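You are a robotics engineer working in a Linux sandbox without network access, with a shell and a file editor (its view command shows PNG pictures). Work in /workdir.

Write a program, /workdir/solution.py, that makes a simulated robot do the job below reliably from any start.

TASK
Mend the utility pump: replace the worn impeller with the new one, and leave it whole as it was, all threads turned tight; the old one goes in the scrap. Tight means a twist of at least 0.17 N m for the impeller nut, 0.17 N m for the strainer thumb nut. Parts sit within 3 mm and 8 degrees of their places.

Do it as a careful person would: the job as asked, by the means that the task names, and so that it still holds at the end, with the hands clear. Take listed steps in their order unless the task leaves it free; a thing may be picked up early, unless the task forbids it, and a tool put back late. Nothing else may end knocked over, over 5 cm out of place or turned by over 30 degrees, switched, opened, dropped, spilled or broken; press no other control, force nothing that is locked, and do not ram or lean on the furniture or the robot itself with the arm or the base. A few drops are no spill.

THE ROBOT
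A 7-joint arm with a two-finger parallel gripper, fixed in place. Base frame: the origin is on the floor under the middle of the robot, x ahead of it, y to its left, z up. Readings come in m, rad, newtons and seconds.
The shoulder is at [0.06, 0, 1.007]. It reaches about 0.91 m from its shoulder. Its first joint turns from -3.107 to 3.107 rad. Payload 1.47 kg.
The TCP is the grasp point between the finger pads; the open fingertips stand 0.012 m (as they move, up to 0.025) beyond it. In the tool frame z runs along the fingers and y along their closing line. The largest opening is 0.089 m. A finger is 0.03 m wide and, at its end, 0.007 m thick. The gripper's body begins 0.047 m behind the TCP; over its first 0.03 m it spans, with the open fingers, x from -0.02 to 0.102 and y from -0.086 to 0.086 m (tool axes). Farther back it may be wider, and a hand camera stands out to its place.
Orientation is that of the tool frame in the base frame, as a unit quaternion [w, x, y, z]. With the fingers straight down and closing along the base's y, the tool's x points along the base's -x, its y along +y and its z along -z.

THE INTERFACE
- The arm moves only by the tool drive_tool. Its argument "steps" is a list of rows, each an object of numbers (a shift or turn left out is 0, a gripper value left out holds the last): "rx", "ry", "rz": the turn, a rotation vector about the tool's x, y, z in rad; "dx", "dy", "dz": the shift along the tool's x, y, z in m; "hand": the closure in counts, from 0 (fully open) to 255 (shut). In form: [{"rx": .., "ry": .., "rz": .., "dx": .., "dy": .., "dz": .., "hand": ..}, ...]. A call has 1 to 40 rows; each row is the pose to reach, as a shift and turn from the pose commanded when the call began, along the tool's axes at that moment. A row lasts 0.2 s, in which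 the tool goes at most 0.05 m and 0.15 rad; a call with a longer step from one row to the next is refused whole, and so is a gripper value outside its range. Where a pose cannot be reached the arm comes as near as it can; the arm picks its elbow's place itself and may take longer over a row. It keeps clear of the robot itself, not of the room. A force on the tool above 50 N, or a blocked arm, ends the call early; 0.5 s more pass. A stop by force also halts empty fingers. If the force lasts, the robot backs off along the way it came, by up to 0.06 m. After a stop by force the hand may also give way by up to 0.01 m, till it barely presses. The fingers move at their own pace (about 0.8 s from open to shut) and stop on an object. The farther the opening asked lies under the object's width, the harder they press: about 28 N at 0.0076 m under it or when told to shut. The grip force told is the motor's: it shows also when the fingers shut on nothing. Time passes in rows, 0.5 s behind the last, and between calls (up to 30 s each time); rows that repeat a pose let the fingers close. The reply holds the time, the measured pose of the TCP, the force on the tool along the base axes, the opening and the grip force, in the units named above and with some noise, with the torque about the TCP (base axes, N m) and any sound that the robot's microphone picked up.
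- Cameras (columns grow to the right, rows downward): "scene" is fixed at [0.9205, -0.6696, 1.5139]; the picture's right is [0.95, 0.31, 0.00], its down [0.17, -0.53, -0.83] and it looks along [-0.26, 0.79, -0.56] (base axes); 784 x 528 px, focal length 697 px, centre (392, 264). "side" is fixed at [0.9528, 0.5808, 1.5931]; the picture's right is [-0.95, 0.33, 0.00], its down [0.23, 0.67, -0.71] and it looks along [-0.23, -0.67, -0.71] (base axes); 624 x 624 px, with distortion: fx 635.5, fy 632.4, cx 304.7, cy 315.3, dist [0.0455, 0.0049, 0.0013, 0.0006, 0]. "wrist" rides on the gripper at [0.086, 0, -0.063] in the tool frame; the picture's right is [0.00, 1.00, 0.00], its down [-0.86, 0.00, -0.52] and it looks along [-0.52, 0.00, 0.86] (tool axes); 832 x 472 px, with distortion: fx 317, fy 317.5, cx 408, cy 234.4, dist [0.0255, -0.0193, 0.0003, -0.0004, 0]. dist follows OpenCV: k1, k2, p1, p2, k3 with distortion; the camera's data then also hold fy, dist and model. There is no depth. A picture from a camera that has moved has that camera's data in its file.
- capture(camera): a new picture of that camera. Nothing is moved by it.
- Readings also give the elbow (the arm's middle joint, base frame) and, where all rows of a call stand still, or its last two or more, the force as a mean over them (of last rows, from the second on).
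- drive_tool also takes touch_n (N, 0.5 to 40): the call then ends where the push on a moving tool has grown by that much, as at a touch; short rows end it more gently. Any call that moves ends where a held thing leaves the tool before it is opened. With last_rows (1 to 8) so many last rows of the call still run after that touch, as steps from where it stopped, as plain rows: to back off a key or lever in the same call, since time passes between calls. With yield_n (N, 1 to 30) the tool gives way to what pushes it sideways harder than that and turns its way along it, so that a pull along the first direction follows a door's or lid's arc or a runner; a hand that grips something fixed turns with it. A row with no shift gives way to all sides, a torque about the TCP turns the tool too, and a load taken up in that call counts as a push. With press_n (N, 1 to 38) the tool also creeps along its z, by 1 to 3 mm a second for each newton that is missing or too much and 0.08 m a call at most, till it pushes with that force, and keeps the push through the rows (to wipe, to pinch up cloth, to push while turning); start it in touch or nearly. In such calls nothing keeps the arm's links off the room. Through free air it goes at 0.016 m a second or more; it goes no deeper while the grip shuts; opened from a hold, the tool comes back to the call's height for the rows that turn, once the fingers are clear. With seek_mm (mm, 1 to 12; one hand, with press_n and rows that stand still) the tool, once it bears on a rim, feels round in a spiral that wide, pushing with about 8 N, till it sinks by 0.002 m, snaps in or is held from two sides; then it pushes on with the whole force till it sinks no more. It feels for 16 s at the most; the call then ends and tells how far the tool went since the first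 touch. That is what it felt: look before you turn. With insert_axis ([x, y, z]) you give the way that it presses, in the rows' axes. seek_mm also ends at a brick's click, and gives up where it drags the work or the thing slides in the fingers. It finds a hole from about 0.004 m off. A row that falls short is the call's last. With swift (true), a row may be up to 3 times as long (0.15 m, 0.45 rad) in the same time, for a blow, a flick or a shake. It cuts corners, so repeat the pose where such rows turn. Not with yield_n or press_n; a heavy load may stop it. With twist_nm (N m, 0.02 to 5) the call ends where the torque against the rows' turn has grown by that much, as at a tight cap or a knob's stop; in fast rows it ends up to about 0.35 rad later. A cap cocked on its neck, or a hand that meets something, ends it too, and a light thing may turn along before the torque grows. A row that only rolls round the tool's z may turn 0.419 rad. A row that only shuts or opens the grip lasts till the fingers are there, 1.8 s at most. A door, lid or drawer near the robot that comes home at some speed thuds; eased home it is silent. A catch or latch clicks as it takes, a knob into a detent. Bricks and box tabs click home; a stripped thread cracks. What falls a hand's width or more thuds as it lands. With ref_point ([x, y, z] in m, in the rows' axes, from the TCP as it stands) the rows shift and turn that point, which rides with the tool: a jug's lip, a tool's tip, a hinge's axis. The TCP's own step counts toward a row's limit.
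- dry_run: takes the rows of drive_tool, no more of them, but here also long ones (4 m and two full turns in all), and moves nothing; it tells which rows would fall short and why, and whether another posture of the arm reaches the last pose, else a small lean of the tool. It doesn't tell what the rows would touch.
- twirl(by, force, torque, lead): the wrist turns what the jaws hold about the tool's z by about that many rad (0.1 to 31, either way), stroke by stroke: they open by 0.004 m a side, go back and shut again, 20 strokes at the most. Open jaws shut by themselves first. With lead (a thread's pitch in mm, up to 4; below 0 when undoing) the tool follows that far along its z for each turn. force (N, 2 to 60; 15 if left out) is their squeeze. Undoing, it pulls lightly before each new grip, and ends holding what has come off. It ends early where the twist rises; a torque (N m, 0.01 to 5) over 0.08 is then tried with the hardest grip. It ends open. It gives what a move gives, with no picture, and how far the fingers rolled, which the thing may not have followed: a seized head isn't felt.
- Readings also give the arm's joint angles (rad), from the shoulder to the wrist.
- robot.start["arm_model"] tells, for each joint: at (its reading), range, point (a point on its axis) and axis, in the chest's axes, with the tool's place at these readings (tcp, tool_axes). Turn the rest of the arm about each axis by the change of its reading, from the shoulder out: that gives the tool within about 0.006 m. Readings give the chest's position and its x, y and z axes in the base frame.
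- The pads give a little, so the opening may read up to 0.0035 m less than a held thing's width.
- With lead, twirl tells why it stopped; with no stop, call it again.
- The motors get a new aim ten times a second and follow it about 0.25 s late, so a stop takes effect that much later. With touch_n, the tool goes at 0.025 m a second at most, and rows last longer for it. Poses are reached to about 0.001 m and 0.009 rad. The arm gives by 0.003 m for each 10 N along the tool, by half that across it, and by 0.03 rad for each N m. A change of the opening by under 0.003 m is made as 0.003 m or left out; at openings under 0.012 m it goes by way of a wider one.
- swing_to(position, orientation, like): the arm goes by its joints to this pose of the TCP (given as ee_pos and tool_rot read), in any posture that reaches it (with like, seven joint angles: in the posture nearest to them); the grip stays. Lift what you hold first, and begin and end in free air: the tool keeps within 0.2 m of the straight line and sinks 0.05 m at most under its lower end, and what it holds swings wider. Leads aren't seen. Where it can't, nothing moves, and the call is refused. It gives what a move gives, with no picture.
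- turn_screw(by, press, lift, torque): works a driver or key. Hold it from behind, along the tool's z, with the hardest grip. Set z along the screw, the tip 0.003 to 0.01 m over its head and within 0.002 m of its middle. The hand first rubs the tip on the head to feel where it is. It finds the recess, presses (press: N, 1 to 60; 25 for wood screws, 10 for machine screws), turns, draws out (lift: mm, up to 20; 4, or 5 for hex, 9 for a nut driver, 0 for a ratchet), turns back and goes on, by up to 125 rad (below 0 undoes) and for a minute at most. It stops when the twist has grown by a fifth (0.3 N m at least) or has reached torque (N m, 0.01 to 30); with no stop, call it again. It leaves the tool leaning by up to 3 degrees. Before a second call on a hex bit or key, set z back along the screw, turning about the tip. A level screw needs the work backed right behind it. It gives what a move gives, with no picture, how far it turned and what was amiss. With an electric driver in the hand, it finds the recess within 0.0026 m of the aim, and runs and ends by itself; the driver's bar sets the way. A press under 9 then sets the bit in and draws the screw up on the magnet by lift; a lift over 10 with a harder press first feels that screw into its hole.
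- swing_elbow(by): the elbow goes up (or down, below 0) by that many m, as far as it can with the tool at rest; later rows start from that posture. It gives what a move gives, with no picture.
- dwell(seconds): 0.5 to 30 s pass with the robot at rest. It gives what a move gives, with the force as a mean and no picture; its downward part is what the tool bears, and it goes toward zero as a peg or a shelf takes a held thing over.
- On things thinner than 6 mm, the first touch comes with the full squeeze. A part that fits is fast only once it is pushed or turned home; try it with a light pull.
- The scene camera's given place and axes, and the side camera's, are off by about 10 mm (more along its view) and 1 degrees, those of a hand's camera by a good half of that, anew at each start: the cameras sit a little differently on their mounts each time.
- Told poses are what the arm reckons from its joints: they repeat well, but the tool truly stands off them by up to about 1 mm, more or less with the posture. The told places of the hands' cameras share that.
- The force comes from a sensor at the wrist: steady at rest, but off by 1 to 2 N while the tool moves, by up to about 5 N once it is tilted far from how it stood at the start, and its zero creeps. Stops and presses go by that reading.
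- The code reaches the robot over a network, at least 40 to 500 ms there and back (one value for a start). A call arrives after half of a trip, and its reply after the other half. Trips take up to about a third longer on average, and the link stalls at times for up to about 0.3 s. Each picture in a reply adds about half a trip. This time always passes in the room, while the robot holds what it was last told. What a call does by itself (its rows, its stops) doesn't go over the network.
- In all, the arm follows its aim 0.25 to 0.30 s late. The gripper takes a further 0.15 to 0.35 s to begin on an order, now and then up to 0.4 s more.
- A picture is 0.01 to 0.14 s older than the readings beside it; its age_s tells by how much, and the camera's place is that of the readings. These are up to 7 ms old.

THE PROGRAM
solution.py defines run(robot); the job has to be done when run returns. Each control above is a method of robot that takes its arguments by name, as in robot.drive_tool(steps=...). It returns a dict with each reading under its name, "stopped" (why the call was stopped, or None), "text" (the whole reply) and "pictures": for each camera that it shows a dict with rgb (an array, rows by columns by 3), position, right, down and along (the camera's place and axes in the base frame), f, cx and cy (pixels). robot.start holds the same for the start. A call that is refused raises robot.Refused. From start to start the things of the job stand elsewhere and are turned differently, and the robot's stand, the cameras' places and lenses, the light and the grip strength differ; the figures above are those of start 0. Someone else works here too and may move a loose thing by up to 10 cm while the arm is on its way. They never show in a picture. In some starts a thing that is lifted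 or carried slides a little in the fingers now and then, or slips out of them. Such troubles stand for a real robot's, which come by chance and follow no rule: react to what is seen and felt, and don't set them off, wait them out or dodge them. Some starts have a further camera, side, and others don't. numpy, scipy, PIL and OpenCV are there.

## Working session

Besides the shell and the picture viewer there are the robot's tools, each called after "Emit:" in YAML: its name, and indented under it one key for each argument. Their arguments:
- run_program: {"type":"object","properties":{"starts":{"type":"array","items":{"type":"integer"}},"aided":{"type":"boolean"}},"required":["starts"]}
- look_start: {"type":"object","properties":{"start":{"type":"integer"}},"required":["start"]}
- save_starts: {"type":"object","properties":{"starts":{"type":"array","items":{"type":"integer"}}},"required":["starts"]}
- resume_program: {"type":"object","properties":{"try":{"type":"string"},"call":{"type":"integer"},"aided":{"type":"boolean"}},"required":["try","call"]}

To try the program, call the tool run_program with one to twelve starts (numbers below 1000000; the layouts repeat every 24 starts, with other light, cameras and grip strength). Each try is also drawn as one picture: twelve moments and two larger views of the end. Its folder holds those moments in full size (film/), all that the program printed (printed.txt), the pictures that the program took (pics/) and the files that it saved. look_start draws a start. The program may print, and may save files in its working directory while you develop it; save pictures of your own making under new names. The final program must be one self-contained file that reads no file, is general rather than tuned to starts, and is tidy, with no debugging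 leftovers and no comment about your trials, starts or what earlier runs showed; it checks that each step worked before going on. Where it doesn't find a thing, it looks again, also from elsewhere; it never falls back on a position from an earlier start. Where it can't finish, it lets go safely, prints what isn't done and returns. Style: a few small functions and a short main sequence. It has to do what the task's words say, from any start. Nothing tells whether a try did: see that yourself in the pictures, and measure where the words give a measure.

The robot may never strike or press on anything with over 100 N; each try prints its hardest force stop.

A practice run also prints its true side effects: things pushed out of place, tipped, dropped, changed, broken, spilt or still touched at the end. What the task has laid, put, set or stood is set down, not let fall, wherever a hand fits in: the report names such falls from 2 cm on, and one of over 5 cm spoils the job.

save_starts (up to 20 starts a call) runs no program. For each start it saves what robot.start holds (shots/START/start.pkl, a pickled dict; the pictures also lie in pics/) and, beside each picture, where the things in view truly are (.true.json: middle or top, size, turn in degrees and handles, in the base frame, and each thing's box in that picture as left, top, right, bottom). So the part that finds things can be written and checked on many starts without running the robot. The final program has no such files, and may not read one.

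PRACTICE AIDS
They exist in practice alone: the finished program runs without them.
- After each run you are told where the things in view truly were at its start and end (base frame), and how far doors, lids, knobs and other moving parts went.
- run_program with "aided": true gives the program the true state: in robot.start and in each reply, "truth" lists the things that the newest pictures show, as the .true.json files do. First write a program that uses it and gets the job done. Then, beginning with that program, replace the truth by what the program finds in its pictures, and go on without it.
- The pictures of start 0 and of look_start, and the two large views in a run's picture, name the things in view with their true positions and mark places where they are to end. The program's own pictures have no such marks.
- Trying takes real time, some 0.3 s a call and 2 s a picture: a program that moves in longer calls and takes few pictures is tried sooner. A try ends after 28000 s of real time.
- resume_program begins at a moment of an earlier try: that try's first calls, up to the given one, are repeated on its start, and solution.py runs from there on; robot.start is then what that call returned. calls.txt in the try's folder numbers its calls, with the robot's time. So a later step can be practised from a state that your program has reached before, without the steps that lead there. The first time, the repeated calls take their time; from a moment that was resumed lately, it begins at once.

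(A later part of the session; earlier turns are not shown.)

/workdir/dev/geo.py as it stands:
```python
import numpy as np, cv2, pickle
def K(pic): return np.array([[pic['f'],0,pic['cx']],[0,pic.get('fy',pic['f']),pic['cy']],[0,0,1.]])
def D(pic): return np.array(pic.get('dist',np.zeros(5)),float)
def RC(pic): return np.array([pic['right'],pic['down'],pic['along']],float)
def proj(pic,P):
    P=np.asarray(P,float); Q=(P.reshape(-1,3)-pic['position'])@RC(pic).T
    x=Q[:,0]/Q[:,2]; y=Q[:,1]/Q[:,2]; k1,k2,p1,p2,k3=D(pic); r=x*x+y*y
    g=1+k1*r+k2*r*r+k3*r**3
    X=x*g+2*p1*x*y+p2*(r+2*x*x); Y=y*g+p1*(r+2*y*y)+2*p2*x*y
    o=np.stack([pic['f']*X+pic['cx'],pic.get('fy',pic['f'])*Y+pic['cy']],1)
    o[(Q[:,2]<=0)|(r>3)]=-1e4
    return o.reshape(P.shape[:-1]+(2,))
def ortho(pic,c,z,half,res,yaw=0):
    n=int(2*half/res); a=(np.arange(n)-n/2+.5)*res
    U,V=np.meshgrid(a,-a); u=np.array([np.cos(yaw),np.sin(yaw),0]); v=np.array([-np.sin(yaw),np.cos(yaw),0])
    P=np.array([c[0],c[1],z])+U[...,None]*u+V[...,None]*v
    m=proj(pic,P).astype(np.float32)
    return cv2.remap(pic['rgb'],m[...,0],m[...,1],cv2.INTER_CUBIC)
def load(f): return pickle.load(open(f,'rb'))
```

View /tmp/a.png

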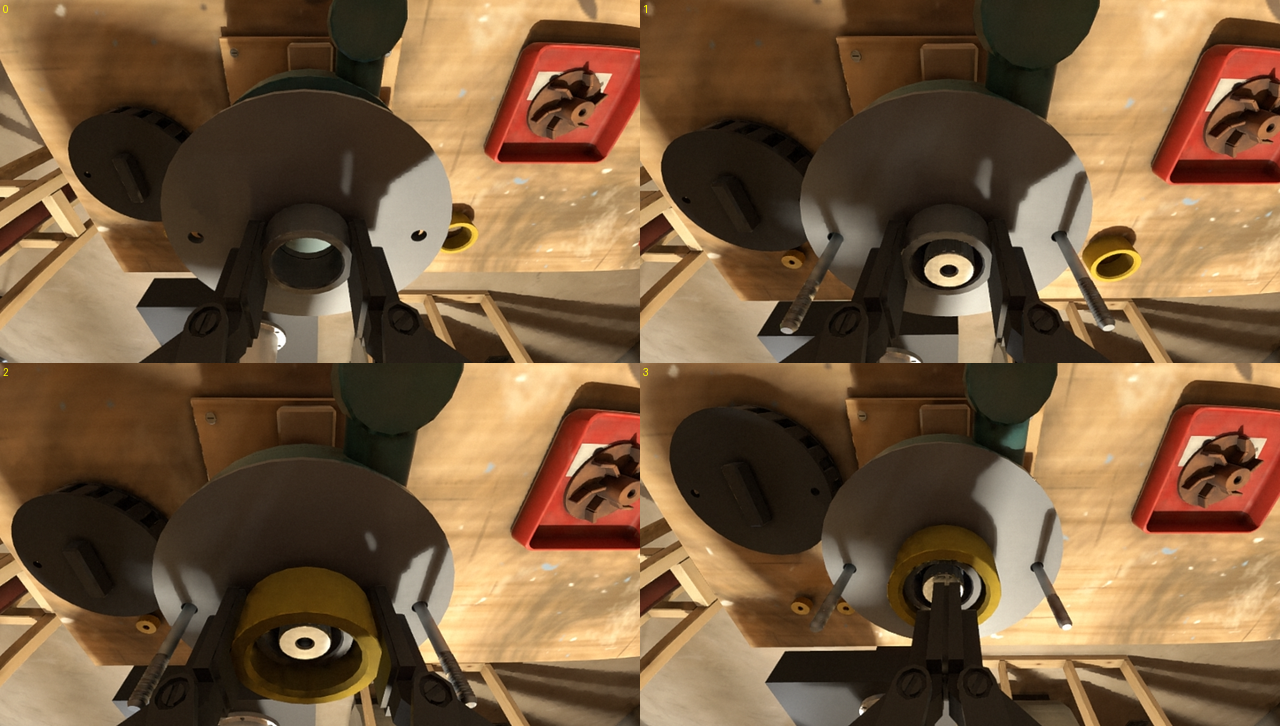

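```bash
cd /workdir/dev; cat > hook.py <<'E'


# ---------------------------------------------------------------- dev hook
import pickle as _pk, sys as _sys, time as _time
class _Spy:
    def __init__(s, robot):
        s._r = robot; s.start = robot.start; s.Refused = robot.Refused; s.n = 0; s.truth = robot.start.get('truth'); s.log = open('log.txt', 'w'); s.meta = {}
        s.last = robot.start
    def __getattr__(s, name):
        f = getattr(s._r, name)
        def call(**kw):
            fr = _sys._getframe(1); who = []; part = ''
            while fr and fr.f_code.co_name not in ('run', '<module>'):
                who.append(fr.f_code.co_name)
                p = fr.f_locals.get('part')
                if p is not None and not part: part = getattr(p, 'name', '')
                fr = fr.f_back
            who = [w for w in who if not w.startswith('<')]
            r = f(**kw); s.n += 1
            if 'ee_pos' in r: s.last = r
            L = [l for l in r['text'].split('\n') if not l.startswith(('chest', 'elbow', 'truth', 'joints allow', 'mean force'))]
            txt = ' | '.join(L).replace('wrist_', '').replace("; the commanded pose now lies on the row's line, as far along as the tool got", '')
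            a = {k: v for k, v in kw.items() if k not in ('steps', 'orientation', 'like')}
            s.log.write('%d %s [%s] %s %s :: %s\n' % (s.n, name, part, '<'.join(who[:4]), a or '', txt if name != 'capture' else '')); s.log.flush()
            if name == 'capture':
                if r.get('truth') is not None: s.truth = r['truth']
                pic = dict(r['pictures'][kw['camera']]); rgb = pic.pop('rgb')
                cv2.imwrite('p%03d.png' % s.n, rgb[..., ::-1])
                s.meta[s.n] = dict(pic=pic, cam=kw['camera'], truth=r.get('truth'), who=who, part=part, read={k: s.last[k] for k in ('ee_pos', 'tool_rot', 'grip_width', 'grip_force', 't', 'joint angles')})
                _pk.dump(s.meta, open('meta.pkl', 'wb'))
            return r
        return call
_run = run
def run(robot):
    global SPY
    SPY = _Spy(robot); t0 = _time.time()
    try: _run(SPY)
    finally: print('real %.0f s, cpu %.0f s' % (_time.time() - t0, _time.process_time()))
E
cat > collect.py <<'E'
import numpy as np, cv2
from dataclasses import dataclass
from scipy.spatial.transform import Rotation
UP=np.array([0,0,1.]); BENCH=0.74; SH=np.array([0.06,0])
def wrap(a,p=2*np.pi): return (a+p/2)%p-p/2
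def azimuth(p): return np.arctan2(p[1]-SH[1],p[0]-SH[0])
def upright(yaw):
    c,s=np.cos(yaw),np.sin(yaw); return np.array([[c,s,0],[s,-c,0],[0,0,-1.]])
def counts(w): return float(np.clip(255*(1-w/0.0905),0,255))
class Arm:
    def __init__(s,robot): s.robot=robot; s.note(robot.start)
    def note(s,r):
        s.reply=r; s.pos=np.array(r['ee_pos']); w,*xyz=r['tool_rot']; s.rot=Rotation.from_quat([*xyz,w]).as_matrix(); s.width=r['grip_width']
        g=azimuth(s.pos)-r['joint angles'][6]; s.yaw=g+wrap(np.arctan2(s.rot[1,0],s.rot[0,0])-g); return r
    def move(s,pos=None,yaw=None,width=None,step=0.04,**kw):
        pos=s.pos if pos is None else np.asarray(pos,float); yaw=s.yaw if yaw is None else yaw
        p0,y0=s.pos,s.yaw
        n=int(max(1,np.ceil(np.linalg.norm(pos-p0)/step),np.ceil(abs(yaw-y0)/0.13)))
        for k0 in range(0,n,20):
            rows=[]
            for k in range(k0+1,min(n,k0+20)+1):
                d=s.rot.T@(p0+(pos-p0)*k/n-s.pos); w=Rotation.from_matrix(s.rot.T@upright(y0+(yaw-y0)*k/n)).as_rotvec()
                rows.append(dict(zip(('dx','dy','dz','rx','ry','rz'),map(float,[*d,*w]))))
                if width is not None: rows[-1]['hand']=counts(width)
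            if s.note(s.robot.drive_tool(steps=rows,**kw))['stopped']: break
        return s.reply['stopped']
    def grip(s,w): s.note(s.robot.drive_tool(steps=[{'hand':counts(w)}]))
    def look(s): return s.robot.capture(camera='wrist')
@dataclass
class Part:
    name:str; seat:np.ndarray; hold:float; width:float; opening:float; half:float; thread:bool=False; park:np.ndarray=None
def truth(name,near):
    T=[t for t in SPY.truth if t['name']==name]
    if not T: return None
    return min(T,key=lambda t:np.linalg.norm(np.array(t.get('centre',t.get('top')))[:2]-near[:2]))
def at(p,z): return np.array([p[0],p[1],z])
def run(robot):
    A=Arm(robot); t=truth('strainer foot',np.zeros(3)); nuts=[np.array(x['centre']) for x in SPY.truth if 'thumb' in x['name']]
    c=at(t['centre'],0); a=np.radians(t['yaw']); u=np.array([np.cos(a),np.sin(a),0]); v=np.array([-np.sin(a),np.cos(a),0]); Y=a+np.pi/2
    az=azimuth(c); r=np.linalg.norm(c[:2]-SH); rad=np.array([np.cos(az),np.sin(az),0])
    p=at(c-rad*max(0,r-0.5),1.12); q=Rotation.from_matrix(upright(az)).as_quat()
    A.note(robot.swing_to(position=p.tolist(),orientation=[float(x) for x in (q[3],*q[:3])],like=[float(az),0.1,0,1.5,0,1.4,0.])); A.look()
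    def calib():
        for k,(dy,z) in enumerate(((0,1.0),(-1.1,0.97),(-2.2,1.0),(1.1,0.97),(2.2,1.0),(0,0.96))):
            A.move(at(c,z),az+dy); A.look()
        A.move(at(c+0.07*u-0.03*v,1.0),Y); A.look(); A.move(at(c-0.07*u-0.03*v,1.0),Y); A.look()
    calib()
    def survey():
        for du in (0.2,-0.15):
            p=c+du*u-0.08*v; p=p-rad*max(0,np.linalg.norm(p[:2]-SH)-0.55); A.move(at(p,1.08),Y); A.look()
    survey()
    new=truth('new impeller',c) or [x for x in robot.start['truth'] if x['name']=='new impeller'][0]
    tray=[x for x in robot.start['truth'] if x['name']=='scrap'][0]
    parts=[Part('strainer thumb nut',at(c-0.056*u,0.905),0.027,0.022,0.036,0.007,True),Part('strainer thumb nut',at(c+0.056*u,0.905),0.027,0.022,0.036,0.007,True),
      Part('strainer foot',at(c,0.874),0.058,0.014,0.034,0.0235),Part('inlet filter sleeve',at(c,0.874),0.026,0.057,0.074,0.012),Part('suction plate',at(c,0.870),0.030,0.039,0.058,0.011),
      Part('impeller nut',at(c,0.880),0.027,0.020,0.034,0.007,True)]
    worn=Part('worn impeller',at(c,0.854),0.0415,0.0205,0.034,0.013); fresh=Part('new impeller',at(c,0.854),0.0415,0.0205,0.036,0.013,park=at(new['centre'],BENCH))
    taken=[(c,0.11),(at(new['centre'],0),0.05),(at(tray['top'],0),0.09)]
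    def plan(part,size):
        best=None
        for du in np.arange(-0.29+size,0.3,0.01):
            for dv in np.arange(-0.255+size,0.2 if du<-0.1 else 0.0,0.01):
                p=c+du*u+dv*v; rr=np.linalg.norm(p[:2]-SH)
                if not 0.28<rr<0.65 or np.hypot(du,dv)<0.19: continue
                gap=min(np.linalg.norm(p-q)-s-size for q,s in taken)
                sc=min(gap,0.03)*10-np.hypot(du+0.2,dv)*0.3+(0.1*du*-1 if size>0.05 else 0)
                if best is None or sc>best[0]: best=(sc,p,gap,du,dv)
        taken.append((best[1],size)); part.park=at(best[1],BENCH); print('park',part.name,np.round(best[2:],3))
    for i,size in ((2,0.07),(4,0.07),(3,0.04),(0,0.022),(1,0.022),(5,0.022)): plan(parts[i],size)
    def yaw_for(p):
        d=p-c; 
        if np.hypot(*d[:2])>0.185 and (d@v>-0.1 or abs(d@u)>0.17): return Y
        y=np.arctan2(d[1],d[0]); return azimuth(p)+np.clip(wrap(y-azimuth(p)),-2.2,2.2)
    def rel(part,tag):
        A.look(); t=truth(part.name,A.pos)
        if t is None: print(tag,part.name,'not seen'); return None
        d=A.rot.T@(np.array(t['centre'])-A.pos); d[2]-=part.hold-part.half
        print('%s %s call %d rel mm'%(tag,part.name,SPY.n),np.round(d*1000,1),'tilt',t['tilt'],'yaw',round(np.degrees(wrap(np.radians(t['yaw'])-A.yaw))),'w',A.width,'F',A.reply['grip_force']); return t
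    def high(part): return 0.935+part.hold
    def lower(p,yaw,extra=0.012):
        A.move(p+0.012*UP,yaw); return A.move(p-extra*UP,yaw,touch_n=3)
    def put(part,p,yaw):
        s=A.move(at(p,high(part)),yaw); 
        if s: print('STOP',s)
        rel(part,'carry'); lower(p+part.hold*UP,yaw); rel(part,'down'); A.grip(part.opening); A.move(A.pos+0.06*UP,yaw); A.look(); A.move(at(p,0.97),yaw)
    def remove(part):
        A.move(at(part.seat,0.97),Y,width=part.opening); A.look(); A.move(part.seat+(part.hold+0.02)*UP,Y); A.move(part.seat+part.hold*UP,Y,touch_n=4)
        if part.thread:
            for k in range(5):
                A.note(robot.twirl(by=-31,lead=-1.0,force=25))
                if A.reply['stopped']: print(A.reply['stopped']); break
        else: A.grip(0); rel(part,'gripped')
        s=A.move(at(A.pos,high(part)),step=0.015)
        if s: print('STOP',s)
        rel(part,'lifted')
    def take(part):
        for attempt in range(4):
            p=part.park; yaw=yaw_for(p)
            A.move(at(p,0.96),yaw,width=0.089); A.look(); t=truth(part.name,p)
            if t is None: print('lost',part.name); return False
            for z in (0.07,0.025):
                p=part.park=at(t['centre'],BENCH); yaw=yaw_for(p)
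                if 'foot' in part.name or 'plate' in part.name: yaw=Y+wrap(np.radians(t['yaw'])+np.pi/2-Y,np.pi)
                if 'new' in part.name: yaw=yaw+wrap(np.radians(t['yaw'])+np.pi/2-yaw,np.pi/3)
                A.move(at(p,A.pos[2]),yaw); A.move(p+(part.hold+z)*UP,yaw,width=part.opening); A.look(); t=truth(part.name,p) or t
            if np.linalg.norm(np.array(t['centre'])[:2]-p[:2])>0.003: print('MOVED',part.name); A.move(at(A.pos,0.96)); part.park=at(t['centre'],BENCH); continue
            A.move(p+part.hold*UP,yaw,touch_n=4); A.grip(0); rel(part,'gripped')
            s=A.move(at(p,high(part)),yaw)
            if s: print('STOP',s)
            rel(part,'lifted')
            if abs(A.width-part.width)<0.004: return True
            print('MISSED',part.name)
    def fit(part):
        for attempt in range(3):
            if not take(part): return False
            s=A.move(at(part.seat,high(part)),Y)
            if s: print('STOP',s)
            t=rel(part,'over')
            if t is None or abs(A.width-part.width)>0.004: continue
            goal=A.pos+part.seat+part.half*UP-np.array(t['centre'])+0.006*UP*part.thread
            A.move(at(goal,A.pos[2]),Y); A.move(goal-0.004*UP,Y,touch_n=4)
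            if A.pos[2]>goal[2]+0.003: print('seek',A.pos[2]-goal[2]); A.note(robot.drive_tool(steps=[{}]*3,press_n=8,seek_mm=3)); print(A.reply['stopped'],A.pos-goal)
            rel(part,'seated')
            if part.thread:
                for k in range(5):
                    A.note(robot.twirl(by=31,lead=1.0,force=25,torque=0.25))
                    if A.reply['stopped']: print(A.reply['stopped']); break
            else: A.grip(part.opening)
            A.move(at(A.pos,0.97)); A.move(yaw=Y); A.look(); return True
    for part in parts:
        remove(part); put(part,part.park,yaw_for(part.park))
    remove(worn); p=at(tray['top'],0.744); ex=np.linalg.norm(p[:2]-SH)
    e=np.array([np.cos(azimuth(p)),np.sin(azimuth(p)),0])
    A.move(at(p-e*max(0,ex-0.65),0.97),azimuth(p)); A.look(); p=at((truth('scrap',p) or tray)['top'],0.744); ex=np.linalg.norm(p[:2]-SH)
    A.move(at(p-e*max(0,ex-0.70),0.84)); rel(worn,'carry'); lower(at(A.pos,0.744+worn.hold),A.yaw); A.grip(0.04); A.move(A.pos+0.06*UP); A.look(); A.move(at(p-e*max(0,ex-0.65),0.97))
    for part in [fresh]+parts[::-1]:
        if not fit(part): print('FAILED',part.name); break
E
cat collect.py hook.py > ../solution.py
```

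```text
(no output)
```

Emit:
run_program:
  starts: [2,5,16,7]
  aided: true

```text
start 2: the program ran to its end; ended at 1403 s after 316 calls; force stops 0; side effects: none; picture: runs/011_start2/film.png
truly, at the start (base frame, m): new impeller middle [0.325, -0.353, 0.753], turned 128.0 degrees; suction plate middle [0.47, -0.12, 0.881], turned -90.0 degrees; strainer foot middle [0.47, -0.12, 0.897], turned -90.0 degrees; strainer thumb nut middle [0.47, -0.064, 0.912], turned -90.0 degrees; strainer thumb nut middle [0.47, -0.176, 0.912], turned -90.0 degrees; scrap top [0.478, -0.287, 0.744], turned -21.0 degrees
truly, at the end (base frame, m): new impeller middle [0.47, -0.12, 0.867], turned 146.0 degrees; suction plate middle [0.471, -0.12, 0.881], turned -90.0 degrees; strainer foot middle [0.47, -0.119, 0.897], turned -90.0 degrees; strainer thumb nut middle [0.47, -0.064, 0.912], turned -108.0 degrees; strainer thumb nut middle [0.47, -0.176, 0.912], turned -114.0 degrees; worn impeller middle [0.478, -0.286, 0.757], turned -125.0 degrees; scrap top [0.478, -0.287, 0.744], turned -21.0 degrees; scrap tray middle [0.478, -0.287, 0.752], turned -21.0 degrees
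r call 165 rel mm [-0.4 -0.1  0.5] tilt 0 yaw 150 w 0.0216 F 24.2
over new impeller call 167 rel mm [-1.2 -0.9  0.4] tilt 0 yaw 146 w 0.0216 F 24.1
seated new impeller call 170 rel mm [-1.1 -1.   0.7] tilt 0 yaw 146 w 0.0216 F 23.7
gripped impeller nut call 186 rel mm [-0.2  0.7  0.9] tilt 0 yaw -91 w 0.0203 F 24.1
lifted impeller nut call 188 rel mm [-0.1  0.2  0.6] tilt 0 yaw -91 w 0.0203 F 23.7
over impeller nut call 191 rel mm [ 0.8 -0.9  1.1] tilt 0 yaw -90 w 0.0203 F 24.1
seated impeller nut call 194 rel mm [ 0.4 -0.7  1. ] tilt 0 yaw -90 w 0.0203 F 24.0
the twist at the wrist rose to the torque asked for
gripped suction plate call 211 rel mm [-0.6 -0.7  0. ] tilt 0 yaw -90 w 0.0387 F 24.0
lifted suction plate call 213 rel mm [ 0.6 -1.  -0.5] tilt 0 yaw -90 w 0.0387 F 24.1
over suction plate call 215 rel mm [ 0.  -0.3 -0.2] tilt 0 yaw -90 w 0.0387 F 24.0
seated suction plate call 218 rel mm [ 0.6 -1.2  2.2] tilt 0 yaw -90 w 0.0387 F 23.8
gripped inlet filter sleeve call 233 rel mm [0.  0.1 0.3] tilt 0 yaw -90 w 0.0568 F 23.3
lifted inlet filter sleeve call 235 rel mm [ 0.6 -0.5  0. ] tilt 0 yaw -90 w 0.0568 F 23.7
over inlet filter sleeve call 237 rel mm [ 1.  -0.6 -6.1] tilt 0 yaw -90 w 0.0568 F 23.2
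seated inlet filter sleeve call 240 rel mm [ 0.7 -0.4 -6.6] tilt 0 yaw -90 w 0.0568 F 22.9
gripped strainer foot call 255 rel mm [-0.2 -1.  -0.5] tilt 0 yaw -90 w 0.0141 F 23.7
lifted strainer foot call 257 rel mm [ 0.1 -0.8  0.1] tilt 0 yaw -90 w 0.0141 F 24.0
over strainer foot call 259 rel mm [ 0.3 -0.3  0. ] tilt 1 yaw -90 w 0.0141 F 24.0
seated strainer foot call 262 rel mm [ 0.4 -1.5 -0.2] tilt 0 yaw -90 w 0.0141 F 23.8
gripped strainer thumb nut call 277 rel mm [-0.3  0.6 -0. ] tilt 0 yaw -90 w 0.0221 F 24.0
lifted strainer thumb nut call 279 rel mm [-0.7 -0.3  0.2] tilt 0 yaw -90 w 0.0221 F 23.8
over strainer thumb nut call 281 rel mm [ 0.2 -0.4 -0.5] tilt 0 yaw -90 w 0.0221 F 23.7
seated strainer thumb nut call 284 rel mm [ 0.3 -0.6 -0.2] tilt 0 yaw -90 w 0.0221 F 24.2
the twist at the wrist rose to the torque asked for
gripped strainer thumb nut call 302 rel mm [-0.2  0.2 -0.1] tilt 0 yaw -89 w 0.0221 F 24.2
lifted strainer thumb nut call 304 rel mm [-0.4  0.9 -0.3] tilt 1 yaw -89 w 0.0221 F 23.8
over strainer thumb nut call 307 rel mm [-0.1 -0.8 -0.2] tilt 1 yaw -90 w 0.0221 F 23.8
seated strainer thumb nut call 310 rel mm [-0.4 -0.6  0. ] tilt 0 yaw -90 w 0.0221 F 23.9
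the twist at the wrist rose to the torque asked for
real 1791 s, cpu 5 s

start 5: the program ran to its end; ended at 1472 s after 322 calls; force stops 0; side effects: none; picture: runs/011_start5/film.png
truly, at the start (base frame, m): new impeller middle [0.566, 0.195, 0.753], turned -120.0 degrees; suction plate middle [0.594, 0.354, 0.881], turned -45.0 degrees; inlet filter sleeve middle [0.594, 0.354, 0.886], turned -45.0 degrees; strainer foot middle [0.594, 0.354, 0.897], turned -45.0 degrees; strainer thumb nut middle [0.554, 0.393, 0.912], turned -45.0 degrees; strainer thumb nut middle [0.634, 0.314, 0.912], turned -45.0 degrees; scrap top [0.655, 0.054, 0.744], turned 80.0 degrees
truly, at the end (base frame, m): new impeller middle [0.594, 0.354, 0.867], turned 15.0 degrees; suction plate middle [0.594, 0.355, 0.881], turned -45.0 degrees; inlet filter sleeve middle [0.594, 0.354, 0.886], turned -45.0 degrees; strainer foot middle [0.593, 0.354, 0.897], turned -45.0 degrees; strainer thumb nut middle [0.554, 0.393, 0.912], turned -77.0 degrees; strainer thumb nut middle [0.634, 0.314, 0.912], turned -88.0 degrees; worn impeller middle [0.656, 0.052, 0.757], turned -84.0 degrees; scrap top [0.655, 0.054, 0.744], turned 80.0 degrees; pump leaflet middle [0.939, 0.359, 0.873], turned -35.0 degrees; scrap tray middle [0.655, 0.054, 0.752], turned 80.0 degrees
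1.   0.   0.7] tilt 0 yaw -30 w 0.0216 F 28.0
gripped impeller nut call 184 rel mm [-0.5 -0.1 -0.3] tilt 2 yaw -90 w 0.0204 F 28.3
lifted impeller nut call 186 rel mm [-1.  -0.2 -0.1] tilt 2 yaw -90 w 0.0204 F 28.2
over impeller nut call 188 rel mm [-0.9  0.6 -0.1] tilt 2 yaw -90 w 0.0204 F 27.8
seated impeller nut call 191 rel mm [-0.4 -0.1 -0.9] tilt 0 yaw -90 w 0.0204 F 28.1
the twist at the wrist rose to the torque asked for
gripped suction plate call 208 rel mm [-0.2  0.5 -0.2] tilt 0 yaw -90 w 0.0388 F 27.9
lifted suction plate call 210 rel mm [ 0.7  0.7 -0.7] tilt 0 yaw -90 w 0.0388 F 27.9
over suction plate call 212 rel mm [-0.9  0.9  0.1] tilt 0 yaw -90 w 0.0388 F 28.2
seated suction plate call 215 rel mm [-0.1  0.2 -0.4] tilt 0 yaw -90 w 0.0388 F 28.5
gripped inlet filter sleeve call 230 rel mm [ 0.2 -0.1  0.5] tilt 0 yaw -90 w 0.0568 F 27.1
lifted inlet filter sleeve call 232 rel mm [-0.  -0.3  0.3] tilt 0 yaw -90 w 0.0568 F 27.9
over inlet filter sleeve call 234 rel mm [ 1.  -0.3  0.7] tilt 0 yaw -90 w 0.0568 F 27.5
seated inlet filter sleeve call 237 rel mm [1.1 0.2 0.6] tilt 0 yaw -90 w 0.0568 F 27.4
gripped strainer foot call 252 rel mm [ 0.8  0.4 -1.4] tilt 0 yaw -90 w 0.014 F 28.0
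lifted strainer foot call 254 rel mm [ 0.6  0.1 -1.2] tilt 1 yaw -90 w 0.014 F 27.8
over strainer foot call 256 rel mm [ 0.6  0.7 -1.2] tilt 1 yaw -90 w 0.014 F 28.4
seated strainer foot call 259 rel mm [ 0.1  0.  -1.3] tilt 0 yaw -90 w 0.014 F 27.3
MOVED strainer thumb nut
gripped strainer thumb nut call 284 rel mm [0.9 0.5 0.3] tilt 0 yaw -97 w 0.0232 F 27.8
lifted strainer thumb nut call 286 rel mm [ 1.3 -0.2 -0.7] tilt 0 yaw -98 w 0.0232 F 27.7
over strainer thumb nut call 288 rel mm [ 0.7 -0.4 -0.5] tilt 0 yaw -97 w 0.0232 F 27.5
seated strainer thumb nut call 291 rel mm [0.9 0.3 0.1] tilt 0 yaw -91 w 0.0224 F 27.7
the twist at the wrist rose to the torque asked for
gripped strainer thumb nut call 308 rel mm [0.7 0.1 0.5] tilt 0 yaw -90 w 0.022 F 28.2
lifted strainer thumb nut call 310 rel mm [-0.1 -0.  -1.2] tilt 0 yaw -90 w 0.022 F 28.2
over strainer thumb nut call 312 rel mm [-0.7  0.4  0.7] tilt 0 yaw -90 w 0.022 F 27.6
seek 0.0046000000000000485
stopped in row 3: it sank and bears again, or is held from two sides; the commanded pose is now the measured one [-0.00060202 -0.00119798 -0.0004    ]
seated strainer thumb nut call 316 rel mm [-0.5 -0.   0.3] tilt 0 yaw -90 w 0.022 F 27.9
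the twist at the wrist rose to the torque asked for
real 1795 s, cpu 5 s

start 16: the program ran to its end; ended at 1481 s after 316 calls; force stops 0; side effects: none; picture: runs/011_start16/film.png
truly, at the start (base frame, m): new impeller middle [0.182, 0.345, 0.753], turned 178.0 degrees; suction plate middle [0.17, 0.52, 0.881], turned 0.0 degrees; strainer foot middle [0.17, 0.52, 0.897], turned 0.0 degrees; strainer thumb nut middle [0.114, 0.52, 0.912], turned 0.0 degrees; strainer thumb nut middle [0.226, 0.52, 0.912], turned 0.0 degrees; scrap top [0.391, 0.472, 0.744], turned -151.0 degrees
truly, at the end (base frame, m): new impeller middle [0.17, 0.52, 0.867], turned -60.0 degrees; suction plate middle [0.169, 0.519, 0.881], turned 0.0 degrees; strainer foot middle [0.169, 0.52, 0.897], turned 0.0 degrees; strainer thumb nut middle [0.114, 0.52, 0.912], turned -33.0 degrees; strainer thumb nut middle [0.226, 0.52, 0.912], turned -46.0 degrees; worn impeller middle [0.391, 0.472, 0.757], turned -35.0 degrees; scrap top [0.391, 0.472, 0.744], turned -151.0 degrees; scrap tray middle [0.391, 0.472, 0.752], turned -151.0 degrees
.2
lifted new impeller call 169 rel mm [ 0.3 -0.5  0.2] tilt 0 yaw -150 w 0.0217 F 27.8
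over new impeller call 171 rel mm [1.  0.  0.1] tilt 0 yaw -151 w 0.0217 F 28.3
seated new impeller call 174 rel mm [ 1.4  0.3 -0.2] tilt 0 yaw -150 w 0.0217 F 28.1
gripped impeller nut call 189 rel mm [ 0.2 -0.1 -0.1] tilt 0 yaw -90 w 0.0203 F 27.9
lifted impeller nut call 191 rel mm [-0.3 -0.3 -0. ] tilt 0 yaw -90 w 0.0203 F 28.0
over impeller nut call 193 rel mm [ 0.5  0.2 -0.2] tilt 0 yaw -90 w 0.0203 F 28.2
seated impeller nut call 196 rel mm [ 0.5  0.4 -0.8] tilt 0 yaw -90 w 0.0203 F 27.9
the twist at the wrist rose to the torque asked for
gripped suction plate call 213 rel mm [0.3 0.  0.6] tilt 0 yaw -90 w 0.0388 F 27.8
lifted suction plate call 215 rel mm [0.2 0.8 0.6] tilt 0 yaw -90 w 0.0388 F 27.8
over suction plate call 217 rel mm [-0.   0.6  0. ] tilt 0 yaw -90 w 0.0388 F 27.4
seated suction plate call 220 rel mm [-0.3  0.   0.4] tilt 0 yaw -90 w 0.0388 F 28.2
gripped inlet filter sleeve call 235 rel mm [ 0.  -0.  -0.4] tilt 0 yaw -90 w 0.0567 F 27.5
lifted inlet filter sleeve call 237 rel mm [-0.2  0.7 -1.4] tilt 0 yaw -90 w 0.0567 F 27.7
over inlet filter sleeve call 239 rel mm [-0.6  0.6 -0.9] tilt 0 yaw -90 w 0.0567 F 28.1
seated inlet filter sleeve call 242 rel mm [-0.8  0.5 -0.8] tilt 0 yaw -90 w 0.0567 F 27.2
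gripped strainer foot call 257 rel mm [ 0.4  0.9 -0.2] tilt 0 yaw -90 w 0.014 F 28.3
lifted strainer foot call 259 rel mm [0.2 0.2 0.3] tilt 0 yaw -90 w 0.014 F 27.8
over strainer foot call 261 rel mm [0.3 1.2 0.9] tilt 0 yaw -90 w 0.014 F 28.3
seated strainer foot call 264 rel mm [ 0.4  0.  -0.2] tilt 0 yaw -90 w 0.014 F 27.9
gripped strainer thumb nut call 279 rel mm [-0.7  0.7 -0.6] tilt 0 yaw -90 w 0.022 F 28.1
lifted strainer thumb nut call 281 rel mm [-1.1 -0.  -1. ] tilt 0 yaw -90 w 0.022 F 27.9
over strainer thumb nut call 283 rel mm [-1.   0.2 -0.9] tilt 0 yaw -90 w 0.022 F 28.1
seated strainer thumb nut call 286 rel mm [-0.7  0.4 -0.8] tilt 0 yaw -90 w 0.022 F 28.1
the twist at the wrist rose to the torque asked for
gripped strainer thumb nut call 303 rel mm [ 0.3  0.9 -0. ] tilt 0 yaw -90 w 0.022 F 27.8
lifted strainer thumb nut call 305 rel mm [ 0.5  1.  -0.1] tilt 1 yaw -90 w 0.022 F 27.7
over strainer thumb nut call 307 rel mm [ 0.6  0.3 -0.1] tilt 1 yaw -90 w 0.022 F 27.5
seated strainer thumb nut call 310 rel mm [ 0.5  0.1 -0.2] tilt 0 yaw -90 w 0.022 F 28.7
the twist at the wrist rose to the torque asked for
real 1746 s, cpu 5 s

start 7: the program ran to its end; ended at 1366 s after 308 calls; force stops 0; side effects: none; picture: runs/011_start7/film.png
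truly, at the start (base frame, m): new impeller middle [0.497, -0.198, 0.753], turned 154.0 degrees; suction plate middle [0.52, -0.07, 0.881], turned -90.0 degrees; strainer foot middle [0.52, -0.07, 0.897], turned -90.0 degrees; strainer thumb nut middle [0.52, -0.014, 0.912], turned -90.0 degrees; strainer thumb nut middle [0.52, -0.126, 0.912], turned -90.0 degrees; scrap top [0.54, -0.34, 0.744], turned -90.0 degrees
truly, at the end (base frame, m): new impeller middle [0.519, -0.07, 0.867], turned -90.0 degrees; suction plate middle [0.52, -0.07, 0.881], turned -90.0 degrees; strainer foot middle [0.521, -0.07, 0.897], turned -90.0 degrees; strainer thumb nut middle [0.52, -0.014, 0.912], turned -119.0 degrees; strainer thumb nut middle [0.52, -0.126, 0.912], turned -130.0 degrees; worn impeller middle [0.541, -0.34, 0.757], turned -125.0 degrees; scrap top [0.54, -0.34, 0.744], turned -90.0 degrees; scrap tray middle [0.54, -0.34, 0.752], turned -90.0 degrees
d new impeller call 161 rel mm [-0.3 -0.1 -0.1] tilt 0 yaw -90 w 0.0204 F 27.6
over new impeller call 163 rel mm [ 0.1 -0.3 -0.1] tilt 0 yaw -90 w 0.0204 F 28.0
seated new impeller call 166 rel mm [-0.2 -0.1  0.3] tilt 0 yaw -90 w 0.0204 F 28.0
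gripped impeller nut call 181 rel mm [ 0.  -0.1  0.7] tilt 0 yaw -90 w 0.0204 F 28.0
lifted impeller nut call 183 rel mm [-0.1 -0.6  1.2] tilt 0 yaw -91 w 0.0204 F 28.6
over impeller nut call 185 rel mm [-0.4  0.4  0.9] tilt 0 yaw -90 w 0.0204 F 27.9
seated impeller nut call 188 rel mm [0.5 0.  0.7] tilt 1 yaw -90 w 0.0204 F 28.5
the twist at the wrist rose to the torque asked for
gripped suction plate call 205 rel mm [-0.4  0.5  0.1] tilt 0 yaw -90 w 0.0389 F 27.9
lifted suction plate call 207 rel mm [-0.4  0.4 -0.3] tilt 0 yaw -91 w 0.0389 F 27.9
over suction plate call 209 rel mm [-0.5  0.4  0. ] tilt 0 yaw -90 w 0.0389 F 27.8
seated suction plate call 212 rel mm [-0.9  0.2  0.1] tilt 0 yaw -90 w 0.0389 F 27.6
gripped inlet filter sleeve call 227 rel mm [-0.7  0.3 -1. ] tilt 0 yaw -90 w 0.057 F 27.8
lifted inlet filter sleeve call 229 rel mm [-0.1  0.2 -1.2] tilt 0 yaw -90 w 0.057 F 27.1
over inlet filter sleeve call 231 rel mm [-0.6 -0.  -0.6] tilt 0 yaw -90 w 0.057 F 27.6
seated inlet filter sleeve call 234 rel mm [-0.6  0.5 -0.6] tilt 0 yaw -90 w 0.057 F 27.2
gripped strainer foot call 249 rel mm [ 0.9  0.6 -1. ] tilt 0 yaw -90 w 0.0141 F 27.8
lifted strainer foot call 251 rel mm [ 1.5 -0.3 -1.5] tilt 0 yaw -90 w 0.0141 F 28.1
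over strainer foot call 253 rel mm [ 0.5  0.5 -0.3] tilt 0 yaw -90 w 0.0141 F 27.7
seated strainer foot call 256 rel mm [ 0.4  0.5 -1.1] tilt 0 yaw -90 w 0.0141 F 27.7
gripped strainer thumb nut call 271 rel mm [-0.4  0.3 -0. ] tilt 0 yaw -90 w 0.0218 F 27.8
lifted strainer thumb nut call 273 rel mm [-0.4  0.2  0. ] tilt 0 yaw -90 w 0.0218 F 27.6
over strainer thumb nut call 275 rel mm [ 0.1 -0.  -1.1] tilt 0 yaw -90 w 0.0218 F 27.5
seated strainer thumb nut call 278 rel mm [-0.4  0.3 -0.3] tilt 0 yaw -90 w 0.0218 F 27.5
the twist at the wrist rose to the torque asked for
gripped strainer thumb nut call 295 rel mm [-0.  -0.1  0.1] tilt 0 yaw -90 w 0.0218 F 27.8
lifted strainer thumb nut call 297 rel mm [0.9 0.3 0.2] tilt 0 yaw -90 w 0.0218 F 28.0
over strainer thumb nut call 299 rel mm [0.8 0.3 0.2] tilt 1 yaw -91 w 0.0218 F 27.2
seated strainer thumb nut call 302 rel mm [0.6 0.4 0.3] tilt 0 yaw -90 w 0.0218 F 28.1
the twist at the wrist rose to the torque asked for
real 1707 s, cpu 5 s
```

```bash
cd /workdir; ls runs
```

```text
003_start0
004_start23
005_start23
006_start23
007_start23
008_start23
009_start23
010_start23
011_start16
011_start2
011_start5
011_start7
```

```bash
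cd /workdir; cat > dev/anom.py <<'E'
import sys,re,numpy as np
for R in sys.argv[1:]:
    print('==',R)
    for l in open(R+'/printed.txt'):
        m=re.search(r'rel mm \[(.*)\] tilt (\d+)',l)
        if m:
            d=np.array(m[1].split(),float)
            if np.abs(d).max()>2 or int(m[2])>2: print(l.strip())
        elif not l.startswith(('the twist at the wrist rose to','it has come off','real','park')): print(l.strip()[:200])
E
python3 dev/anom.py runs/011*; grep park runs/011_start[25]/printed.txt | cut -d: -f2; grep -h "twirl" runs/011_start2/log.txt | sed 's/force: \[[^]]*\] | //; s/q: .*//; s/joint angles: \[[^]]*\]//; s/tool_rot: \[[^]]*\]//;s/{.*}//' | cut -c1-260 | tail -12; grep -h -i -o "sound.*\|heard.*\|out of reach.\{60\}" runs/011*/log.txt | sort | uniq -c
```

```text
== runs/011_start16
carry inlet filter sleeve call 87 rel mm [-0.2  0.  -2.1] tilt 0 yaw -90 w 0.0567 F 27.4
down inlet filter sleeve call 90 rel mm [ 2.8  0.8 -2. ] tilt 0 yaw -90 w 0.0 F 20.7
MOVED new impeller
== runs/011_start2
lifted strainer thumb nut call 32 rel mm [ 1.8  1.  -2.1] tilt 2 yaw -90 w 0.0221 F 24.1
seated suction plate call 218 rel mm [ 0.6 -1.2  2.2] tilt 0 yaw -90 w 0.0387 F 23.8
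over inlet filter sleeve call 237 rel mm [ 1.  -0.6 -6.1] tilt 0 yaw -90 w 0.0568 F 23.2
seated inlet filter sleeve call 240 rel mm [ 0.7 -0.4 -6.6] tilt 0 yaw -90 w 0.0568 F 22.9
== runs/011_start5
MOVED strainer thumb nut
seek 0.0046000000000000485
stopped in row 3: it sank and bears again, or is held from two sides; the commanded pose is now the measured one [-0.00060202 -0.00119798 -0.0004    ]
== runs/011_start7
park strainer foot [ 0.03  -0.21  -0.005]
park suction plate [ 0.03  -0.22   0.165]
park inlet filter sleeve [ 0.03  -0.22  -0.145]
park strainer thumb nut [ 0.058  0.052 -0.183]
park strainer thumb nut [ 0.032  0.122 -0.153]
park impeller nut [ 0.034  0.112 -0.233]
park strainer foot [ 0.03  -0.21  -0.005]
park suction plate [ 0.03  -0.22  -0.175]
park inlet filter sleeve [ 0.03  -0.08  -0.175]
park strainer thumb nut [ 0.034  0.012 -0.203]
park strainer thumb nut [ 0.029  0.082 -0.233]
park impeller nut [ 0.013 -0.128 -0.233]
119 twirl [impeller nut] remove  :: t: 596.8 | ee_pos: [0.4698, -0.1201, 0.9096] |  | torque: [-0.01, 0.06, -0.02] | grip_width: 0.0317 | grip_force: 0.0 |  | fingers rolled: -15.027 | strokes: 7
120 twirl [impeller nut] remove  :: t: 671.6 | ee_pos: [0.4704, -0.1209, 0.9119] |  | torque: [-0.03, 0.05, -0.02] | grip_width: 0.0317 | grip_force: 0.1 |  | fingers rolled: -15.708 | strokes: 6
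121 twirl [impeller nut] remove  :: t: 716.5 | ee_pos: [0.4693, -0.1198, 0.9184] |  | torque: [-0.04, 0.06, -0.01] | grip_width: 0.0203 | grip_force: 24.1 |  | fingers rolled: -9.425 | strokes: 4 | stopped: it has come off its thread and is still held
195 twirl [impeller nut] fit  :: t: 864.9 | ee_pos: [0.4696, -0.1204, 0.9101] |  | torque: [0.03, 0.07, -0.02] | grip_width: 0.0317 | grip_force: 0.0 |  | fingers rolled: 18.675 | strokes: 7
196 twirl [impeller nut] fit  :: t: 926.9 | ee_pos: [0.4699, -0.1205, 0.9069] |  | torque: [0.04, 0.08, -0.02] | grip_width: 0.0317 | grip_force: 0.1 |  | fingers rolled: 15.708 | strokes: 6
197 twirl [impeller nut] fit  :: t: 960.9 | ee_pos: [0.4704, -0.1205, 0.9058] |  | torque: [0.02, 0.09, -0.01] | grip_width: 0.0317 | grip_force: 0.1 |  | fingers rolled: 3.194 | strokes: 4 | stopped: the twist at the wrist rose to the torque asked for
285 twirl [strainer thumb nut] fit  :: t: 1115.1 | ee_pos: [0.4699, -0.1764, 0.9348] |  | torque: [0.05, 0.1, -0.02] | grip_width: 0.0344 | grip_force: 0.0 |  | fingers rolled: 18.675 | strokes: 7
286 twirl [strainer thumb nut] fit  :: t: 1178.4 | ee_pos: [0.4698, -0.1768, 0.9319] |  | torque: [0.03, 0.1, -0.02] | grip_width: 0.0344 | grip_force: 0.0 |  | fingers rolled: 15.708 | strokes: 6
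287 twirl [strainer thumb nut] fit  :: t: 1214.1 | ee_pos: [0.4699, -0.177, 0.9308] |  | torque: [0.02, 0.09, -0.02] | grip_width: 0.0344 | grip_force: 0.1 |  | fingers rolled: 3.84 | strokes: 4 | stopped: the twist at the wrist rose to the torque asked for
311 twirl [strainer thumb nut] fit  :: t: 1304.2 | ee_pos: [0.4699, -0.0644, 0.9355] |  | torque: [0.02, 0.09, -0.02] | grip_width: 0.0344 | grip_force: 0.0 |  | fingers rolled: 18.5 | strokes: 7
312 twirl [strainer thumb nut] fit  :: t: 1365.8 | ee_pos: [0.4708, -0.0643, 0.9337] |  | torque: [0.04, 0.1, -0.03] | grip_width: 0.0344 | grip_force: 0.1 |  | fingers rolled: 15.708 | strokes: 6
313 twirl [strainer thumb nut] fit  :: t: 1400.4 | ee_pos: [0.4704, -0.0642, 0.9328] |  | torque: [0.03, 0.1, -0.02] | grip_width: 0.0347 | grip_force: 0.0 |  | fingers rolled: 3.857 | strokes: 4 | stopped: the twist at the wrist rose to the torque asked for
      1 heard: thud | stopped in row 3: the held thing left the tool; the commanded pose is now the measured one
```

```bash
cd /workdir; cat > dev/lg.sh <<'E'
#!/bin/bash
# lg.sh run from to
sed -n "$2,$3p" $1/log.txt | sed 's/joint angles: \[[^]]*\]//; s/tool_rot: \[[^]]*\]//; s/drive_tool/dt/; s/|  |/|/g; s/the force on the tool changed by as much as was asked/touch/; s/grip_//g; s/ee_pos: //' | cut -c1-${4:-250}
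E
chmod +x dev/lg.sh; dev/lg.sh runs/011_start16 84 95; python3 - <<'E'
import pickle
for R,name,rng in (('011_start16','sleeve',range(84,96)),('011_start16','new imp',range(10,170)),('011_start5','thumb',range(200,285))):
    m=pickle.load(open(f'runs/{R}/meta.pkl','rb')); last=None
    for k in m:
        if k in rng:
            t=[(x['centre'],x['yaw'],x['tilt']) for x in m[k]['truth'] if name in x['name']]
            if t and t!=last: print(R,k,m[k]['who'][1:3],m[k]['part'],m[k]['read']['ee_pos'],t); last=t
E
```

```text
84 dt [inlet filter sleeve] move<remove  :: t: 495.1 | [0.1699, 0.5198, 0.9613] | force: [-0.3, 0.0, -0.5] | torque: [0.0, -0.04, 0.0] | width: 0.0567 | force: 27.8 | 
85 capture [inlet filter sleeve] look<rel<remove {'camera': 'wrist'} :: 
86 dt [inlet filter sleeve] move<put  :: t: 497.7 | [0.0199, 0.6442, 0.9589] | force: [-0.7, -0.2, -0.6] | torque: [0.02, -0.11, 0.0] | width: 0.0567 | force: 27.4 | 
87 capture [inlet filter sleeve] look<rel<put {'camera': 'wrist'} :: 
88 dt [inlet filter sleeve] move<lower<put  :: t: 500.0 | [0.0198, 0.645, 0.8646] | force: [-0.3, 0.0, -0.4] | torque: [-0.01, -0.04, 0.0] | width: 0.0 | force: 20.6 | heard: thud | stopped in row 3: the held thing left the tool; the commanded pose i
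89 dt [inlet filter sleeve] move<lower<put {'touch_n': 3} :: t: 505.3 | [0.0202, 0.6452, 0.764] | force: [-0.6, 0.0, 0.5] | torque: [-0.02, -0.06, 0.0] | width: 0.0 | force: 20.7 | stopped in row 3: touch
90 capture [inlet filter sleeve] look<rel<put {'camera': 'wrist'} :: 
91 dt [inlet filter sleeve] grip<put  :: t: 509.2 | [0.0204, 0.6458, 0.765] | force: [0.3, -0.2, 3.0] | torque: [-0.04, 0.05, 0.02] | width: 0.0843 | force: 1.4 | 
92 dt [inlet filter sleeve] move<put  :: t: 510.4 | [0.0197, 0.6453, 0.824] | force: [-0.4, -0.1, -0.2] | torque: [0.02, -0.07, 0.0] | width: 0.0728 | force: 0.1 | 
93 capture [inlet filter sleeve] look<put {'camera': 'wrist'} :: 
94 dt [inlet filter sleeve] move<put  :: t: 512.7 | [0.0195, 0.6452, 0.9703] | force: [-0.1, 0.0, -0.6] | torque: [-0.01, -0.01, 0.0] | width: 0.0731 | force: 0.0 | 
95 dt [suction plate] move<remove  :: t: 514.6 | [0.1702, 0.5196, 0.9696] | force: [-0.4, 0.2, -0.5] | torque: [-0.05, -0.07, 0.01] | width: 0.057 | force: 0.1 | 
011_start16 85 ['rel', 'remove'] inlet filter sleeve [0.1699, 0.5198, 0.9613] [([0.17, 0.52, 0.948], 0.0, 0)]
011_start16 87 ['rel', 'put'] inlet filter sleeve [0.0199, 0.6442, 0.9589] [([0.02, 0.644, 0.947], 0.0, 0)]
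011_start16 90 ['rel', 'put'] inlet filter sleeve [0.0202, 0.6452, 0.764] [([0.021, 0.648, 0.752], 0.0, 0)]
011_start16 93 ['put'] inlet filter sleeve [0.0197, 0.6453, 0.824] [([0.011, 0.646, 0.752], 0.0, 0)]
011_start16 11 ['calib']  [0.1704, 0.5199, 0.9698] [([0.182, 0.345, 0.753], 178.0, 0)]
011_start16 155 ['take', 'fit'] new impeller [0.1824, 0.3444, 0.8064] [([0.263, 0.34, 0.753], 179.0, 0)]
011_start16 158 ['take', 'fit'] new impeller [0.263, 0.3393, 0.9597] [([0.277, 0.339, 0.753], 179.0, 0)]
011_start16 167 ['rel', 'take'] new impeller [0.2763, 0.3399, 0.7818] [([0.277, 0.34, 0.753], 179.0, 0)]
011_start16 169 ['rel', 'take'] new impeller [0.2765, 0.3387, 0.9767] [([0.277, 0.339, 0.948], 179.0, 0)]
011_start5 202 ['take', 'fit'] suction plate [0.3143, 0.386, 0.8392] [([0.46, 0.202, 0.747], 171.0, 0), ([0.488, 0.131, 0.747], 161.0, 0)]
011_start5 272 ['take', 'fit'] strainer thumb nut [0.4878, 0.1312, 0.7916] [([0.46, 0.202, 0.747], 171.0, 0), ([0.532, 0.085, 0.747], 159.0, 0)]
011_start5 284 ['rel', 'take'] strainer thumb nut [0.5327, 0.0858, 0.7673] [([0.46, 0.202, 0.747], 171.0, 0), ([0.532, 0.085, 0.747], 160.0, 0)]
```

```bash
cd /workdir/dev; cat >> geo.py <<'E'
import glob
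from scipy.spatial.transform import Rotation
def shots(R):
    m=pickle.load(open(f'/workdir/runs/{R}/meta.pkl','rb'))
    for k,e in m.items(): e['file']=f'/workdir/runs/{R}/p{k:03d}.png'; e['k']=k
    return m
def pic_of(e): return dict(e['pic'],rgb=cv2.imread(e['file'])[...,::-1].copy())
def tile(ims,cols,out='/tmp/a.png'):
    h=max(i.shape[0] for i in ims); w=max(i.shape[1] for i in ims); rows=-(-len(ims)//cols)
    M=np.zeros((rows*h,cols*w,3),np.uint8)
    for k,i in enumerate(ims): M[k//cols*h:k//cols*h+i.shape[0],k%cols*w:k%cols*w+i.shape[1]]=i
    cv2.imwrite(out,M[...,::-1])
def crop(im,c,half,size):
    M=np.array([[size/2/half,0,size/2-c[0]*size/2/half],[0,size/2/half,size/2-c[1]*size/2/half]])
    return cv2.warpAffine(im,M,(size,size),flags=cv2.INTER_CUBIC)
E
python3 - <<'E'
from geo import *
ims=[]
for R in ('011_start2','011_start5','011_start16','011_start7'):
    m=shots(R)
    for name,half in (('new impeller',110),('impeller nut',50),('suction plate',190),('inlet filter sleeve',110),('strainer foot',190),('strainer thumb nut',50)):
        es=[e for e in m.values() if e['part']==name and e['who'][1]=='take']
        e=es[2]; p=pic_of(e)
        t=min([t for t in e['truth'] if t['name']==name],key=lambda t:np.linalg.norm(np.array(t['centre'])-e['read']['ee_pos']))
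        ims.append(crop(p['rgb'],proj(p,t['centre']),half,280))
tile(ims,6)
E
```

```text
(no output)
```

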